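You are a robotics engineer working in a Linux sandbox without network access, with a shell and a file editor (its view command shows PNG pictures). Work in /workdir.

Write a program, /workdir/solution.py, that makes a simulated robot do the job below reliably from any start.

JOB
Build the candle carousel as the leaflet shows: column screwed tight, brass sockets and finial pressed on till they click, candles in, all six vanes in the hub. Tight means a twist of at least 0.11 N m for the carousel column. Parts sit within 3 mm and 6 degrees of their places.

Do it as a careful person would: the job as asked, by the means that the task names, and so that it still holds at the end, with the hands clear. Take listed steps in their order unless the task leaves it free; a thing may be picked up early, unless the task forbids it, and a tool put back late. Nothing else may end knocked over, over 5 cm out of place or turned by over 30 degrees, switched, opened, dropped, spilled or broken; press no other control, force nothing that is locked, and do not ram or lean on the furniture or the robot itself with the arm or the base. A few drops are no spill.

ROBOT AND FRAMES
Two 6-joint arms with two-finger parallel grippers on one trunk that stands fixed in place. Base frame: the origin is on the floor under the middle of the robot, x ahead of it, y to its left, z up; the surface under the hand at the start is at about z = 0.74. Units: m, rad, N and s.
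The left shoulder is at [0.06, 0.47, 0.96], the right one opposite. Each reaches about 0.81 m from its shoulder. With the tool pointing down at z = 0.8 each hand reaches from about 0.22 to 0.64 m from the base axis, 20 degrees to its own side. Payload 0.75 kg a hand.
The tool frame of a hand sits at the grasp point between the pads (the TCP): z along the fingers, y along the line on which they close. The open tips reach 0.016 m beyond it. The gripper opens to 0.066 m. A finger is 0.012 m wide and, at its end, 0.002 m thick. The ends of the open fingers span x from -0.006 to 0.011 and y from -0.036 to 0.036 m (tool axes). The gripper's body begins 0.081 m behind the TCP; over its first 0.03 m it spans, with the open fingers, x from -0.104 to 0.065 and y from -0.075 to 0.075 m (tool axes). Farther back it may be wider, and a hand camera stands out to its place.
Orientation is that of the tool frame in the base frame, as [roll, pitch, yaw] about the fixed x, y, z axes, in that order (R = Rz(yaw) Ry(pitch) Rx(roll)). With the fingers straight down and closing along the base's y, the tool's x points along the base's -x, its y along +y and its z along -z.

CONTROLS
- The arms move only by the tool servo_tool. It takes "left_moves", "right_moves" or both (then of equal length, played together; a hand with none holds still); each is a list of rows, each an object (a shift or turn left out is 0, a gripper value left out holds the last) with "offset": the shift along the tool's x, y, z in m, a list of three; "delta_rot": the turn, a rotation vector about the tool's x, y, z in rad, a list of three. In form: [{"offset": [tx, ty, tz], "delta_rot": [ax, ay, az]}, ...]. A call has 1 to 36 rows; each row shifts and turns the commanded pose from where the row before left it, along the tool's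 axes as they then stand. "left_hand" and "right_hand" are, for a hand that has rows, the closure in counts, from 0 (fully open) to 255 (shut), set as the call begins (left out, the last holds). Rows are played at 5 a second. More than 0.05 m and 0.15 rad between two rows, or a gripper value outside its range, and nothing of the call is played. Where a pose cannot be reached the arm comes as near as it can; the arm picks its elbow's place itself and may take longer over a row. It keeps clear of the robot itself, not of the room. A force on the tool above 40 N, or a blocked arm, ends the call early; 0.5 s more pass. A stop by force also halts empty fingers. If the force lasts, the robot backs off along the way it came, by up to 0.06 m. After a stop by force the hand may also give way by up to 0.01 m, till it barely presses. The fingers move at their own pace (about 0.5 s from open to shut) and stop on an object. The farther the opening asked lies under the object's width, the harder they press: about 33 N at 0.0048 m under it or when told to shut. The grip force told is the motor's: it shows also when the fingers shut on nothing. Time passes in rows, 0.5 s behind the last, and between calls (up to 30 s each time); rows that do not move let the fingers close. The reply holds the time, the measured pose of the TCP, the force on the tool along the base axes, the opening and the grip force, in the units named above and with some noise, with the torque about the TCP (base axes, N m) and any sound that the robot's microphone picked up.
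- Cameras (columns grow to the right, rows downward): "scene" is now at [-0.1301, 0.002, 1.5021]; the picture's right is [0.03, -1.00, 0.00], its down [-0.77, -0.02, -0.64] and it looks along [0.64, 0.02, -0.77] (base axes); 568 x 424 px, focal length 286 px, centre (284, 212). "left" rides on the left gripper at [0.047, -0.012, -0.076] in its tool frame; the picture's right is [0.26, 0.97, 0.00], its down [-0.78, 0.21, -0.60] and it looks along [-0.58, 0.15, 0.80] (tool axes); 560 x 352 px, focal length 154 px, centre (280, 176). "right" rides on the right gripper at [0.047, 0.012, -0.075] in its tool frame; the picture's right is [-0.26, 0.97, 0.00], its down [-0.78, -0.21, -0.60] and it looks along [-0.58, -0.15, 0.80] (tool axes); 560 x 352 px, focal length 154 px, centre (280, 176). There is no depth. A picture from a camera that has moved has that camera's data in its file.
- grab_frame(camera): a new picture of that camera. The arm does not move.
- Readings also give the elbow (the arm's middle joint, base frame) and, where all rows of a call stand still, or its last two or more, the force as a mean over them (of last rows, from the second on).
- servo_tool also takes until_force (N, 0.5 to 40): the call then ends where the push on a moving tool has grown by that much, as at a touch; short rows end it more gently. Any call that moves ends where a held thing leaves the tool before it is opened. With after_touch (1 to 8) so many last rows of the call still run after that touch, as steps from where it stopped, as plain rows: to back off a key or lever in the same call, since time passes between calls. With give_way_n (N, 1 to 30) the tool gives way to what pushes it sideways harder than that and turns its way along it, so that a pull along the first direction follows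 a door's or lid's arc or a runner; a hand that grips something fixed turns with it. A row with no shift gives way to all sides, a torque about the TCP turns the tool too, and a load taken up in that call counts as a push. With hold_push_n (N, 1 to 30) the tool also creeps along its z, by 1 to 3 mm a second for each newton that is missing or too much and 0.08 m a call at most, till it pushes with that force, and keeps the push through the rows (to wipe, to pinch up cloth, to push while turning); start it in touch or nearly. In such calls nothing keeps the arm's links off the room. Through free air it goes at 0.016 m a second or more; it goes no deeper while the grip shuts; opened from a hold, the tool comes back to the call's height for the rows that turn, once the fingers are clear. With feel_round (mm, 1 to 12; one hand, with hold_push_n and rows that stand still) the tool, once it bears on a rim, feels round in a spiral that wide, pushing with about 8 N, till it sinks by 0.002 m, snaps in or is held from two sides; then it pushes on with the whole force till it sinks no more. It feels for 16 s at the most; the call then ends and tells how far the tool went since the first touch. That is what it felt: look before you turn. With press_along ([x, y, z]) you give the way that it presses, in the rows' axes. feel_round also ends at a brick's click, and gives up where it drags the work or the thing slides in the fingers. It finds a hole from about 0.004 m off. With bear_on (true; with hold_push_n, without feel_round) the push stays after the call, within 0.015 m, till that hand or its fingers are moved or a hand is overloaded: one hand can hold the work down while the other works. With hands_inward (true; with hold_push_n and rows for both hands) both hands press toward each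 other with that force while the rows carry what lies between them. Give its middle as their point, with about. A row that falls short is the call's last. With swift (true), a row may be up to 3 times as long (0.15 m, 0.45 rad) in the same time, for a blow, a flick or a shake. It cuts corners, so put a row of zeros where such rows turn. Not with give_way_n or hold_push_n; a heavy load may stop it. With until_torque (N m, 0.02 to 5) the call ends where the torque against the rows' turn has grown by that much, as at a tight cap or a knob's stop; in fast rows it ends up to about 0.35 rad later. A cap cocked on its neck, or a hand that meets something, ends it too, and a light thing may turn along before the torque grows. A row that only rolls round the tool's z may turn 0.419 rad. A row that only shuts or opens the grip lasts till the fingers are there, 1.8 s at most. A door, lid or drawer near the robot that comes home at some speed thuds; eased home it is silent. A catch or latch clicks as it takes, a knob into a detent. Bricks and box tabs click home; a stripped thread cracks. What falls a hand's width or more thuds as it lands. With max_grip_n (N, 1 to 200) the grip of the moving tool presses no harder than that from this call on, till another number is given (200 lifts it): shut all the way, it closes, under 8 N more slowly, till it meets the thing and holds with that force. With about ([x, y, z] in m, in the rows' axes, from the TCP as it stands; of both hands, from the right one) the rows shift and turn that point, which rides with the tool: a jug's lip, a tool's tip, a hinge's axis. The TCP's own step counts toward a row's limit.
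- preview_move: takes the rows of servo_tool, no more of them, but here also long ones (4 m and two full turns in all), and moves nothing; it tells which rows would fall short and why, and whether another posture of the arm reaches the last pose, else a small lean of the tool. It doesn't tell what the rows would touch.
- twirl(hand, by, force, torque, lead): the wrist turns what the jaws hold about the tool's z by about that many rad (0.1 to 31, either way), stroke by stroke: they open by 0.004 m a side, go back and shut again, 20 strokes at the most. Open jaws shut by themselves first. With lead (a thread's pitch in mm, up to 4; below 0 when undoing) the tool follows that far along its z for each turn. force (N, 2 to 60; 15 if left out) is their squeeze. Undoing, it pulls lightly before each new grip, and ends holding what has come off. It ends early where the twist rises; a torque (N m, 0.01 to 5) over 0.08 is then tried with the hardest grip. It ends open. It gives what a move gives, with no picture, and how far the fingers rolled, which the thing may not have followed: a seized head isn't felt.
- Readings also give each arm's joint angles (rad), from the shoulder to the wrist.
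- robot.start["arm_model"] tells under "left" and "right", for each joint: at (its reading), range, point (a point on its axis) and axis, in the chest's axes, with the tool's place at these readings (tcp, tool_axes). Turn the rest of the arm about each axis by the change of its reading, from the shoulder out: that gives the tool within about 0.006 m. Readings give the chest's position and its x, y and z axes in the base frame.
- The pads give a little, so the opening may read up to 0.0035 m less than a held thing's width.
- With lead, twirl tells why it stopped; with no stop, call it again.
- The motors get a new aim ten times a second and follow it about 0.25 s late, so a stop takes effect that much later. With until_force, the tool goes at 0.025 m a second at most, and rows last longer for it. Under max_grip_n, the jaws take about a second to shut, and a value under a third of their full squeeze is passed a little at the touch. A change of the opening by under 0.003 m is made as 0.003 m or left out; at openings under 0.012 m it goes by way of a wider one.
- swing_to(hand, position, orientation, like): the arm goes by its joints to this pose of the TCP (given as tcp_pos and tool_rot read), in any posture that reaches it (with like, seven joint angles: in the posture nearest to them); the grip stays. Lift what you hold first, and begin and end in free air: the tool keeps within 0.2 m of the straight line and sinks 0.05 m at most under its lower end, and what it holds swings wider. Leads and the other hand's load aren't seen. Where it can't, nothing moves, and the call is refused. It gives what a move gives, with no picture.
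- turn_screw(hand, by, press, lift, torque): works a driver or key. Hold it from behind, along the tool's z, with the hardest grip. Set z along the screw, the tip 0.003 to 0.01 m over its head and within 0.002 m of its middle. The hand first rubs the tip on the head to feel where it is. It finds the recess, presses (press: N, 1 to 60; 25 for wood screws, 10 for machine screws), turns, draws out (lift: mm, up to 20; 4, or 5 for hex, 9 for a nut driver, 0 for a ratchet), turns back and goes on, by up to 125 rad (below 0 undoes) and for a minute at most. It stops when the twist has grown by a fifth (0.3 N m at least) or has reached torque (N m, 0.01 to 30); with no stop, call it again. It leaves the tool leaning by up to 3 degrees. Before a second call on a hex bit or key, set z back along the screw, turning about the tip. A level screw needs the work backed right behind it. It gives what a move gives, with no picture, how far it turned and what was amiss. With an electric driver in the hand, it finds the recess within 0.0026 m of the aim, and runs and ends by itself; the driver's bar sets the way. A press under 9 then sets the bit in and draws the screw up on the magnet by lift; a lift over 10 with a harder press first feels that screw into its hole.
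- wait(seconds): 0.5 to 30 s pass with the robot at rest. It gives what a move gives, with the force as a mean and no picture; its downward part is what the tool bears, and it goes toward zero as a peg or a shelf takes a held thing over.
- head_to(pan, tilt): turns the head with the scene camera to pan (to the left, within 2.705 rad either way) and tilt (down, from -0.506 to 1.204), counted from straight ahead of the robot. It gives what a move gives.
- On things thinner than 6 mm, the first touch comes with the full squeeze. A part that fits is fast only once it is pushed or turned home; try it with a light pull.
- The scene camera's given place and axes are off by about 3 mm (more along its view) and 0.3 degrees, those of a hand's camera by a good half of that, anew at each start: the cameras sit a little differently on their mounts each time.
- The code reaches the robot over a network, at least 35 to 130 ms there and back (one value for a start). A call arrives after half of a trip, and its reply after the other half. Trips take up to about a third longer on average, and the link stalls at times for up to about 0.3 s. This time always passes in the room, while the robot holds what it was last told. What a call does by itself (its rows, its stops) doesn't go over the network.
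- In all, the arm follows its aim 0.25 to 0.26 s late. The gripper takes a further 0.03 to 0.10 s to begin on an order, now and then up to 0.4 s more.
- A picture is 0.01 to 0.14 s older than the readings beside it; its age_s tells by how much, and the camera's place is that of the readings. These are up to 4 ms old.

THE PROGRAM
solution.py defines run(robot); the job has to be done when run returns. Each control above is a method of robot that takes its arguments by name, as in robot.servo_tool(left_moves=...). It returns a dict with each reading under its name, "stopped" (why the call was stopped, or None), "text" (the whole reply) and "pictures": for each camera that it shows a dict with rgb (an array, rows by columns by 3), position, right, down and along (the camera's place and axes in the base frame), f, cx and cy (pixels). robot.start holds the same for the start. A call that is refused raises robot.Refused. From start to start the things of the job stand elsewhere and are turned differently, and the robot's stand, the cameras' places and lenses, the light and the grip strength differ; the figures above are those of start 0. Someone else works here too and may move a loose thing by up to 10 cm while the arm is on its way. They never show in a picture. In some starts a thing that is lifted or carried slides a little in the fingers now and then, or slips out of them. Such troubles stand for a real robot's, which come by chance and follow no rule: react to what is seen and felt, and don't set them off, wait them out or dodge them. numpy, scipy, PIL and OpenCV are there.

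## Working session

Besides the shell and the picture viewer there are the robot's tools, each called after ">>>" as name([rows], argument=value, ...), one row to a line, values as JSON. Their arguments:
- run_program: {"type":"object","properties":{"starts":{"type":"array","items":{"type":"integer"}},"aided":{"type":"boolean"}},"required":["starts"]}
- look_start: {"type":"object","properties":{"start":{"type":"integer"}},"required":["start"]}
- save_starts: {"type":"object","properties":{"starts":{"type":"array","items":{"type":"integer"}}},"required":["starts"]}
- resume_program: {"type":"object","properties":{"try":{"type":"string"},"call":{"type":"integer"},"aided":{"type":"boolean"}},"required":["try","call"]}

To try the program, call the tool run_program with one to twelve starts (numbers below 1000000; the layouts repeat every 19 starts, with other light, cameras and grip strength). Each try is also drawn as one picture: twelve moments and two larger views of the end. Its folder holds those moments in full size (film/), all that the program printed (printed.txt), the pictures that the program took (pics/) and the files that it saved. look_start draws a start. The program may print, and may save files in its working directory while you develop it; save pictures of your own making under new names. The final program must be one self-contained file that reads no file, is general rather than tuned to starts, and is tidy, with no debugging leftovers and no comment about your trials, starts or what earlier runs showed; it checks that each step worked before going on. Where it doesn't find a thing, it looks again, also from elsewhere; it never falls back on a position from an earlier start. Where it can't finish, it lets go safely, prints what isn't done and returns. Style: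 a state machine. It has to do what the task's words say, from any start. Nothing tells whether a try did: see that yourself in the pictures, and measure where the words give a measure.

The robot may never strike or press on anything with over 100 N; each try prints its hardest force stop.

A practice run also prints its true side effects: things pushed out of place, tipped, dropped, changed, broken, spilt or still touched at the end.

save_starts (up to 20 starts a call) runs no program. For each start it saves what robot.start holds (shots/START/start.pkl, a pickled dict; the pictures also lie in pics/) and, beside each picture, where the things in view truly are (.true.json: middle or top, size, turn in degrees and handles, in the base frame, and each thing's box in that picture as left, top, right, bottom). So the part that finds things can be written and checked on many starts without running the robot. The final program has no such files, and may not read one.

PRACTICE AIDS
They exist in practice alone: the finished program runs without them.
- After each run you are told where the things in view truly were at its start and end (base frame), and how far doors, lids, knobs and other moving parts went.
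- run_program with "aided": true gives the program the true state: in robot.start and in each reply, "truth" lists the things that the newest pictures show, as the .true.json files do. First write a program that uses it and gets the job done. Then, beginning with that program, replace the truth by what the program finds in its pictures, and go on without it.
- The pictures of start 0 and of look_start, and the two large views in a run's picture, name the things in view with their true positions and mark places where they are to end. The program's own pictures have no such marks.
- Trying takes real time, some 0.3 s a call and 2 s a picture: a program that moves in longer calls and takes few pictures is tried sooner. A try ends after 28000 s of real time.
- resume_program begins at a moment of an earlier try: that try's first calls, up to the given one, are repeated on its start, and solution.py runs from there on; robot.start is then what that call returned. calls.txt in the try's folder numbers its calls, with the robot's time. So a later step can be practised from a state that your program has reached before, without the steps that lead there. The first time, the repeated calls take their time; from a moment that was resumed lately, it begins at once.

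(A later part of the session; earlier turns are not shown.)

View /workdir/v/a.png

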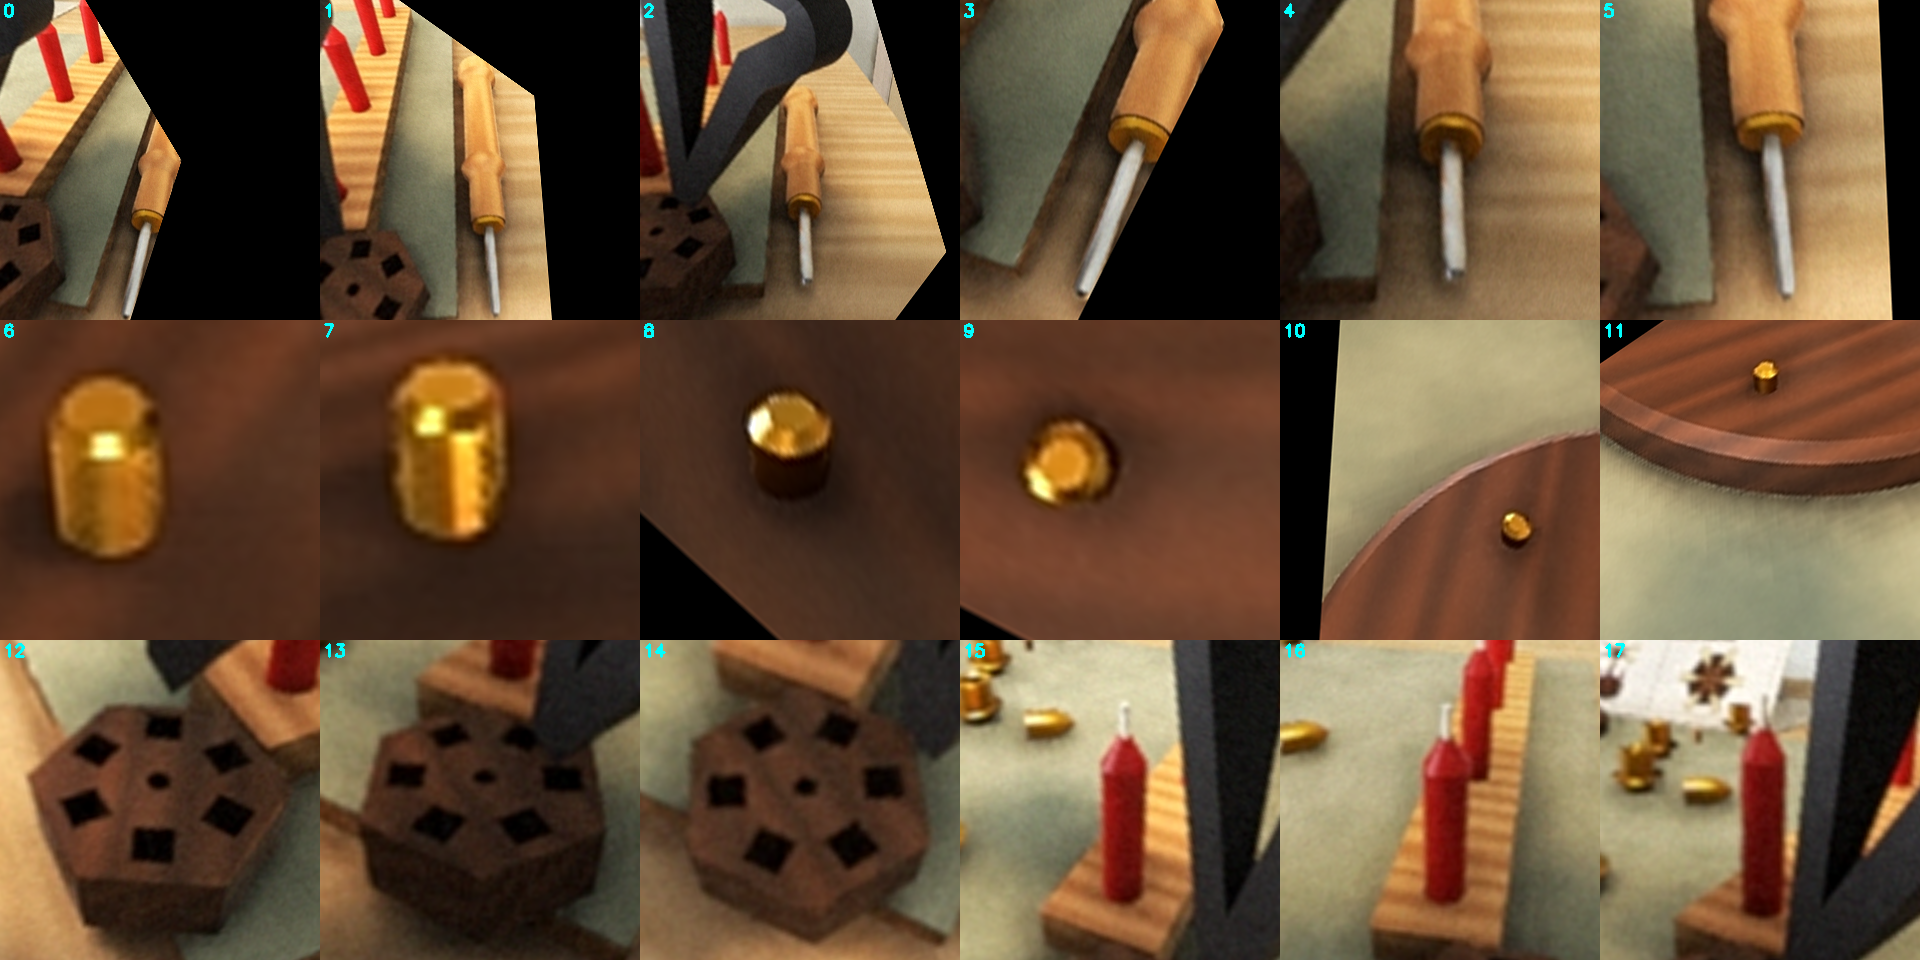

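>>> resume_program(try="007_start12", call=2)

```text
start 12: the program ran to its end; ended at 112 s after 86 calls; force stops 0; side effects: none; picture: runs/008_start12/film.png
truly, at the start (base frame, m): carousel foot middle [0.553, 0.03, 0.766], turned -90.0 degrees; chime candle middle [0.393, -0.3, 0.79], turned -90.0 degrees; chime candle middle [0.463, -0.3, 0.79], turned -90.0 degrees; chime candle middle [0.533, -0.3, 0.79], turned -90.0 degrees; chime candle middle [0.603, -0.3, 0.79], turned -90.0 degrees; fan hub middle [0.477, -0.386, 0.75], turned -151.0 degrees; fan vane middle [0.32, 0.337, 0.747], turned 87.0 degrees; fan vane middle [0.342, 0.057, 0.753], turned -67.0 degrees; fan vane middle [0.323, 0.194, 0.751], turned 67.0 degrees; fan vane middle [0.568, 0.35, 0.764], turned 0.0 degrees; fan vane middle [0.568, 0.275, 0.764], turned 0.0 degrees; fan vane middle [0.568, 0.2, 0.764], turned 0.0 degrees; carousel column middle [0.646, -0.098, 0.764], turned 142.0 degrees; candle socket middle [0.308, -0.178, 0.753], turned 88.0 degrees; candle socket middle [0.463, -0.15, 0.763], turned 47.0 degrees; candle socket middle [0.373, -0.125, 0.763], turned 177.0 degrees
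truly, at the end (base frame, m): carousel foot middle [0.553, 0.03, 0.766], turned -90.0 degrees; chime candle middle [0.393, -0.3, 0.79], turned -90.0 degrees; chime candle middle [0.463, -0.3, 0.79], turned -90.0 degrees; chime candle middle [0.533, -0.3, 0.79], turned -90.0 degrees; chime candle middle [0.603, -0.3, 0.79], turned -90.0 degrees; fan hub middle [0.477, -0.386, 0.75], turned -151.0 degrees; fan vane middle [0.32, 0.337, 0.747], turned 87.0 degrees; fan vane middle [0.342, 0.057, 0.753], turned -67.0 degrees; fan vane middle [0.323, 0.194, 0.751], turned 67.0 degrees; fan vane middle [0.568, 0.35, 0.764], turned 0.0 degrees; fan vane middle [0.568, 0.275, 0.764], turned 0.0 degrees; fan vane middle [0.568, 0.2, 0.764], turned 0.0 degrees; carousel column middle [0.646, -0.098, 0.764], turned 142.0 degrees; candle socket middle [0.308, -0.178, 0.753], turned 88.0 degrees; candle socket middle [0.463, -0.15, 0.763], turned 47.0 degrees; candle socket middle [0.373, -0.125, 0.763], turned 177.0 degrees
0 0.0661
60 0.0502
120 0.035
180 0.019
220 0.0099
255 0.0
skip right [0.48, -0.39, 0.8] [ 0.1483  0.3517  2.2418 -1.0734 -0.0973  0.9459]
```

```bash
cd /workdir; ls; ls dev runs
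```

```text
dev
mont.py
pics
runs
shots
solution.py
start0
up.py
v
dev:
ba.py
ba_005_start1.pkl
ba_005_start14.pkl
base.py
cal_004_start15.pkl
cal_007_start12.pkl
e1.py
e2.py
e3.py
e4.py
e5.py
m1_kin.py
m2_cal.py
m3_shape.py
mkcal.py
old.py
sheet.py
t_cal.py
t_cal2.py
t_dim1.py
t_err.py
t_fit.py
t_fric.py
t_ik.py
t_mount.py
t_steps.py

runs:
002_start1
003_start0
004_start15
005_start1
005_start14
006_start1
007_start12
008_start12
```

```bash
cd /workdir/dev; cat m1_kin.py m2_cal.py
```

```text
"""Builds the candle carousel: column, sockets, candles, hub, vanes, finial."""
import itertools

import cv2
import numpy as np
from scipy import ndimage
from scipy.spatial import ConvexHull
from scipy.spatial.transform import Rotation

# ---------------------------------------------------------------- geometry

EX, EY, EZ = np.eye(3)
HANDS = ('left', 'right')


def unit(v):
    v = np.asarray(v, float)
    return v / np.maximum(np.linalg.norm(v, axis=-1, keepdims=True), 1e-12)


def norm(v):
    return np.linalg.norm(v, axis=-1)


def wrap(angle, period=2 * np.pi):
    return (angle + period / 2) % period - period / 2


def turn(axis, angle):
    """Homogeneous turn about coordinate axis 0, 1 or 2; the angle may be an array."""
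    angle = np.asarray(angle, float)
    T = np.zeros(angle.shape + (4, 4))
    i, j = (axis + 1) % 3, (axis + 2) % 3
    T[..., axis, axis] = T[..., 3, 3] = 1
    T[..., i, i] = T[..., j, j] = np.cos(angle)
    T[..., j, i] = np.sin(angle)
    T[..., i, j] = -np.sin(angle)
    return T


def shift(x, y=None, z=None):
    p = np.asarray(x, float) if y is None else np.stack(np.broadcast_arrays(x, y, z), -1)
    T = np.zeros(p.shape[:-1] + (4, 4)) + np.eye(4)
    T[..., :3, 3] = p
    return T


def pose(position, rotvec=(0, 0, 0)):
    T = shift(position)
    T[..., :3, :3] = Rotation.from_rotvec(rotvec).as_matrix()
    return T


def rotvec(T):
    return Rotation.from_matrix(T[..., :3, :3]).as_rotvec()


def inv(T):
    out = np.zeros_like(T)
    out[..., :3, :3] = np.swapaxes(T[..., :3, :3], -1, -2)
    out[..., :3, 3] = -np.einsum('...ij,...j->...i', out[..., :3, :3], T[..., :3, 3])
    out[..., 3, 3] = 1
    return out


def apply(T, points):
    """Points (n, 3) or one point under one pose or a stack of poses."""
    points = np.asarray(points, float)
    if points.ndim == 1:
        return T[..., :3, :3] @ points + T[..., :3, 3]
    return points @ np.swapaxes(T[..., :3, :3], -1, -2) + T[..., None, :3, 3]


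def turned(T, vector, centre=None):
    """T turned by a base-frame rotation vector about a point (its own origin by default)."""
    centre = T[:3, 3] if centre is None else np.asarray(centre)
    return pose(centre, vector) @ shift(-centre) @ T


def arc(a, b):
    """The least rotation vector that takes direction a to direction b."""
    axis = np.cross(a, b)
    if norm(axis) < 1e-9 and np.dot(a, b) < 0:
        axis = np.cross(a, EX if abs(a[0]) < 0.9 else EY) * 1e-9
    return unit(axis) * np.arctan2(norm(axis), np.dot(a, b))


def angle_between(a, b):
    return np.arccos(np.clip(np.sum(unit(a) * unit(b), -1), -1, 1))


def blend(A, B, s):
    return pose(A[:3, 3] + s * (B[:3, 3] - A[:3, 3]), s * rotvec(B @ inv(A))) @ shift(-A[:3, 3]) @ A


def hand_pose(position, azimuth=0.0, lean=0.0, roll=0.0):
    """Fingers down, leaning to point toward the azimuth, the camera trailing when roll is 0."""
    return shift(position) @ turn(2, azimuth) @ turn(1, np.pi - np.asarray(lean)) @ turn(2, roll)


# -------------------------------------------------------------- kinematics

class Chain:
    """One arm's links, with the errors of its readings (joint zeros, sag, camera seat)."""

    UPPER = np.array([0.05955, 0.0, 0.3])
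    FORE, HAND = 0.3, 0.2
    LOW = np.array([-3.0, -1.75, 0.30, -2.98, -1.78, -2.98])
    HIGH = np.array([3.0, 1.20, 2.95, 2.98, 2.14, 2.98])
    SPREAD = np.array([.03, .03, .03, .08, .05, .05] + [.002] * 3 + [.004] * 3 + [.008] * 3)

    def __init__(self, hand, start):
        self.side = 1 if hand == 'right' else -1
        self.shoulder = np.array(start['chest position']) + start['arm_model'][hand]['point'][1]
        self.seat = inv(read_pose(start, hand)) @ camera_pose(start['pictures'][hand])
        self.error = np.zeros(len(self.SPREAD))

    def frames(self, q):
        """Elbow, wrist and tool frames for joint angles (..., 6)."""
        q = np.moveaxis(np.asarray(q, float), -1, 0)
        s = self.side
        elbow = shift(self.shoulder) @ turn(2, s * q[0]) @ turn(1, q[1]) @ shift(self.UPPER)
        wrist = elbow @ turn(1, q[2] - np.pi / 2) @ shift(self.FORE, 0, 0) @ turn(0, s * q[3])
        tool = wrist @ turn(1, q[4]) @ turn(0, s * q[5]) @ turn(1, np.pi / 2) @ shift(0, 0, self.HAND)
        return elbow, wrist, tool

    def forward(self, q):
        return self.frames(q)[2]

    def inverse(self, T, flip=1):
        """Joint angles with the wrist bent the way that flip says; NaN out of reach."""
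        d = T[..., :3, 3] - self.HAND * T[..., :3, 2] - self.shoulder
        azimuth, upper = np.arctan2(d[..., 1], d[..., 0]), norm(self.UPPER)
        crank = np.arctan2(self.UPPER[0], self.UPPER[2])
        c = (norm(d) ** 2 - upper ** 2 - self.FORE ** 2) / (2 * upper * self.FORE)
        bend = np.arccos(np.where(abs(c) <= 1, c, np.nan))
        lift = np.arctan2(norm(d[..., :2]), d[..., 2]) \
            - np.arctan2(self.FORE * np.sin(bend), upper + self.FORE * np.cos(bend))
        M = inv(turn(2, azimuth) @ turn(1, lift + bend - np.pi / 2)) @ T @ turn(1, -np.pi / 2)
        pitch = flip * np.arccos(np.clip(M[..., 0, 0], -1, 1))
        twist = np.arctan2(flip * M[..., 1, 0], -flip * M[..., 2, 0])
        N = inv(turn(0, twist) @ turn(1, pitch)) @ M
        roll = np.arctan2(N[..., 2, 1], N[..., 1, 1])
        s = self.side
        return np.stack([s * azimuth, lift - crank, bend + crank, s * twist, pitch, s * roll], -1)

    def inverse_near(self, T, q):
        options = np.stack([self.inverse(T, 1), self.inverse(T, -1)])
        options[..., [3, 5]] = q[[3, 5]] + wrap(options[..., [3, 5]] - q[[3, 5]])
        return options[int(abs(options[1, 3] - q[3]) < abs(options[0, 3] - q[3]))]

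    def offsets(self, q, error=None):
        """True joint angles less their readings."""
        e = self.error if error is None else error
        q = np.asarray(q, float)
        fore = np.sin(q[..., 1] + q[..., 2])
        hand = np.sin(q[..., 1] + q[..., 2]) * np.cos(q[..., 4]) \
            + np.cos(q[..., 1] + q[..., 2]) * np.sin(q[..., 4]) * np.cos(q[..., 3])
        out = np.zeros(q.shape) + e[:6]
        out[..., 1] += e[12] * (np.sin(q[..., 1] + 0.2) + fore - 1.5)
        out[..., 2] += e[13] * (fore + 0.4 * hand - 1.1)
        out[..., 4] += e[14] * hand
        return out

    def correction(self, q, error=None):
        """Takes a pose as it is read at joint readings q to the true one."""
        return self.forward(q + self.offsets(q, error)) @ inv(self.forward(q))

    def true_camera(self, T, q, error=None):
        e = self.error if error is None else error
        return self.correction(q, e) @ T @ pose(e[6:9], e[9:12])

    def allowed(self, q_true, margin=0.0):
        q = q_true - self.offsets(np.nan_to_num(q_true))
        return np.all((q >= self.LOW + margin) & (q <= self.HIGH - margin), -1)


def read_pose(reply, hand):
    return pose(reply[hand + '_tcp_pos'], Rotation.from_euler('xyz', reply[hand + '_tool_rot']).as_rotvec())


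def read_joints(reply, hand):
    return np.array(reply[hand + '_joint angles'])[[0, 1, 3, 4, 5, 6]]


def camera_pose(picture):
    axes = np.array([picture['right'], picture['down'], picture['along']]).T
    return pose(picture['position'], Rotation.from_matrix(axes).as_rotvec())


# ------------------------------------------------------------------- views

class View:
    """A picture with its camera's read pose, and the true pose once that is known."""

    def __init__(self, camera, picture, joints=None, opening=0.0):
        self.camera, self.joints, self.opening = camera, joints, opening
        self.rgb = np.ascontiguousarray(picture['rgb'])
        self.f, self.centre = picture['f'], np.array([picture['cx'], picture['cy']]) - 0.5
        self.read = camera_pose(picture)
        self.T = self.read
        self.usable = np.ones(self.rgb.shape[:2], bool)
        self.cache = {}

    @property
    def eye(self):
        return self.T[:3, 3]

    def project(self, points):
        """Pixels and depths of base-frame points (..., 3)."""
        p = (np.asarray(points) - self.eye) @ self.T[:3, :3]
        return p[..., :2] / np.maximum(p[..., 2:], 1e-3) * self.f + self.centre, p[..., 2]

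    def rays(self, pixels):
        p = (np.asarray(pixels, float) - self.centre) / self.f
        return np.concatenate([p, np.ones(p.shape[:-1] + (1,))], -1) @ self.T[:3, :3].T

    def on_level(self, pixels, z):
        d = self.rays(pixels)
        return self.eye + d * ((z - self.eye[2]) / np.minimum(d[..., 2], -1e-6))[..., None]

    def sees(self, pixels, depth):
        h, w = self.usable.shape
        u, v = np.rint(np.moveaxis(np.clip(pixels, -9, 9999), -1, 0)).astype(int)
        inside = (depth > 0.015) & (u >= 2) & (u < w - 2) & (v >= 2) & (v < h - 2)
        return inside & self.usable[np.clip(v, 0, h - 1), np.clip(u, 0, w - 1)]


def sample(image, pixels):
    """Bilinear values of a float32 image at pixels (..., 2)."""
    flat = np.clip(pixels, -9, 9999).reshape(-1, 2).astype(np.float32)
    count = len(flat)
    if not count:
        return np.zeros(pixels.shape[:-1] + image.shape[2:], np.float32)
    grid = np.pad(flat, ((0, -count % 256), (0, 0))).reshape(-1, 256, 2)
    out = cv2.remap(image, grid, None, cv2.INTER_LINEAR, borderMode=cv2.BORDER_REPLICATE)
    return out.reshape((-1,) + image.shape[2:])[:count].reshape(pixels.shape[:-1] + image.shape[2:])


# ------------------------------------------------------------- calibration

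def features(view):
    grey = cv2.cvtColor(view.rgb, cv2.COLOR_RGB2GRAY)
    grey = cv2.resize(grey, None, fx=1.5, fy=1.5, interpolation=cv2.INTER_CUBIC)
    mask = cv2.erode(view.usable.astype(np.uint8), np.ones((7, 7), np.uint8))
    mask = cv2.resize(mask, grey.shape[::-1], interpolation=cv2.INTER_NEAREST)
    keys, marks = cv2.SIFT_create(1200, contrastThreshold=0.012).detectAndCompute(grey, mask)
    if marks is None:
        return np.zeros((0, 2)), np.zeros((0, 128), np.float32)
    pixels = (np.array([k.pt for k in keys]) + 0.25) / 1.5 - 0.5
    return pixels, np.sqrt(marks / marks.sum(1, keepdims=True))


def feature_tracks(views):
    """Spots seen in several views, as rows of (view, track, u, v)."""
    found = [features(v) for v in views]
    first = np.cumsum([0] + [len(f[0]) for f in found])
    root = np.arange(first[-1])

    def find(k):
        while root[k] != k:
            root[k] = k = root[root[k]]
        return k

    for i, j in itertools.combinations(range(len(views)), 2):
        (pi, mi), (pj, mj) = found[i], found[j]
        if min(len(pi), len(pj)) < 20 or views[i].T[:3, 2] @ views[j].T[:3, 2] < 0.5:
            continue
        score = mi @ mj.T
        best, two = score.argmax(1), np.partition(score, -2, axis=1)[:, -2:]
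        a = np.flatnonzero((1 - two[:, 1] < 0.6 * (1 - two[:, 0])) & (score.argmax(0)[best] == np.arange(len(best))))
        b = best[a]
        if len(a) < 12:
            continue
        xi, xj = (pi[a] - views[i].centre) / views[i].f, (pj[b] - views[j].centre) / views[j].f
        _, good = cv2.findEssentialMat(xi, xj, np.eye(3), cv2.RANSAC, 0.999, 0.006)
        if good is not None and good.sum() >= 10:
            for k in np.flatnonzero(good):
                root[find(first[i] + a[k])] = find(first[j] + b[k])
    groups = {}
    for i, (pixels, _) in enumerate(found):
        for k, pixel in enumerate(pixels):
            groups.setdefault(find(first[i] + k), []).append((i, *pixel))
    tracks = [g for g in groups.values() if len({row[0] for row in g}) >= max(3, 0.9 * len(g))]
    return np.array([(i, n, u, v) for n, g in enumerate(tracks) for i, u, v in g]).reshape(-1, 4)


class Rig:
    """Both arms and the head camera, calibrated against each other on what they see."""

    HEAD_SPREAD = np.array([.003, .003, .005, .005, .005, .005])

    def __init__(self, start):
        self.chain = {hand: Chain(hand, start) for hand in HANDS}
        self.head_error = np.zeros(6)

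    def true_camera(self, view, errors=None):
        errors = self.errors() if errors is None else errors
        n = len(Chain.SPREAD)
        if view.camera == 'scene':
            return view.read @ pose(errors[-6:-3], errors[-3:])
        k = HANDS.index(view.camera)
        return self.chain[view.camera].true_camera(view.read, view.joints, errors[k * n:k * n + n])

    def errors(self):
        return np.concatenate([self.chain[hand].error for hand in HANDS] + [self.head_error])

    def calibrate(self, views):
        """Bundle adjustment of the reading errors. Returns the spots and how many fit per camera."""
        rows = feature_tracks(views)
        cam, spot, pixel = rows[:, 0].astype(int), rows[:, 1].astype(int), rows[:, 2:]
        f = np.array([v.f for v in views])[cam, None]
        slope = (pixel - np.array([v.centre for v in views])[cam]) / f
        spread = np.concatenate([Chain.SPREAD, Chain.SPREAD, self.HEAD_SPREAD])
        errors, count = self.errors(), spot.max() + 1
        weight = np.ones(len(cam))

        def per_spot(values):
            out = np.zeros((count,) + values.shape[1:])
            np.add.at(out, spot, values)
            return out

        for step in range(24):
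            T = np.array([self.true_camera(v, errors) for v in views])
            if step % 4 == 0:
                moved = np.array([[self.true_camera(v, errors + 1e-5 * e) for e in np.eye(len(errors))] for v in views])
                d_eye = (moved[..., :3, 3] - T[:, None, :3, 3]) / 1e-5
                d_turn = rotvec((moved @ inv(T)[:, None]).reshape(-1, 4, 4)).reshape(d_eye.shape) / 1e-5
            R, eye = T[cam, :3, :3], T[cam, :3, 3]
            if step < 12:
                ray = unit(np.einsum('nij,nj->ni', R, np.c_[slope, np.ones(len(cam))]))
                across = (np.eye(3) - ray[:, :, None] * ray[:, None, :]) * weight[:, None, None]
                normal = per_spot(across) + 1e-9 * np.eye(3)
                X = np.linalg.solve(normal, per_spot(across @ eye[..., None]))[..., 0]
                wide = np.linalg.eigvalsh(normal)[:, 0] > 0.004 * per_spot(weight)
            arm = X[spot] - eye
            local = np.einsum('nji,nj->ni', R, arm)
            depth = np.maximum(local[:, 2:], 0.02)
            miss = (local[:, :2] / depth - slope) * f
            scale = max(0.45, 12 * 0.75 ** step)
            weight = (wide[spot] & (local[:, 2] > 0.05)) / (1 + (norm(miss) / scale) ** 2) ** (1 if step < 14 else 1.5) + 1e-9
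            J = np.concatenate([np.eye(2) + np.zeros((len(cam), 1, 1)), -(local[:, :2] / depth)[..., None]], 2)
            JX = (J * (f / depth)[..., None]) @ np.swapaxes(R, 1, 2)
            JE = np.cross(JX, arm[:, None]) @ np.swapaxes(d_turn[cam], 1, 2) - JX @ np.swapaxes(d_eye[cam], 1, 2)
            w = (weight / (2 * scale) ** 2)[:, None, None]
            XT = np.swapaxes(JX, 1, 2) * w
            V = np.linalg.inv(per_spot(XT @ JX) + 10 * np.eye(3))
            W, g = per_spot(XT @ JE), per_spot(XT @ miss[..., None])
            flat, flat_w = JE.reshape(-1, len(errors)), (JE * w).reshape(-1, len(errors))
            H = flat_w.T @ flat - W.reshape(-1, len(errors)).T @ (V @ W).reshape(-1, len(errors)) + np.diag(spread ** -2)
            b = flat_w.T @ miss.ravel() - W.reshape(-1, len(errors)).T @ (V @ g).ravel() + errors / spread ** 2
            change = -np.linalg.solve(H, b)
            errors = errors + change
            X = X - (V @ (g + W @ change[:, None]))[..., 0]
        n = len(Chain.SPREAD)
        self.chain['left'].error, self.chain['right'].error, self.head_error = errors[:n], errors[n:2 * n], errors[2 * n:]
        for view in views:
            view.T = self.true_camera(view)
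        fits = (norm(miss) < 0.8) & (weight > 1e-6)
        names = np.array([v.camera for v in views])[cam]
        self.residual = np.median(norm(miss)[weight > 1e-6])
        return X[per_spot(fits * 1.0) >= 3], {c: int(fits[names == c].sum()) for c in HANDS + ('scene',)}
```

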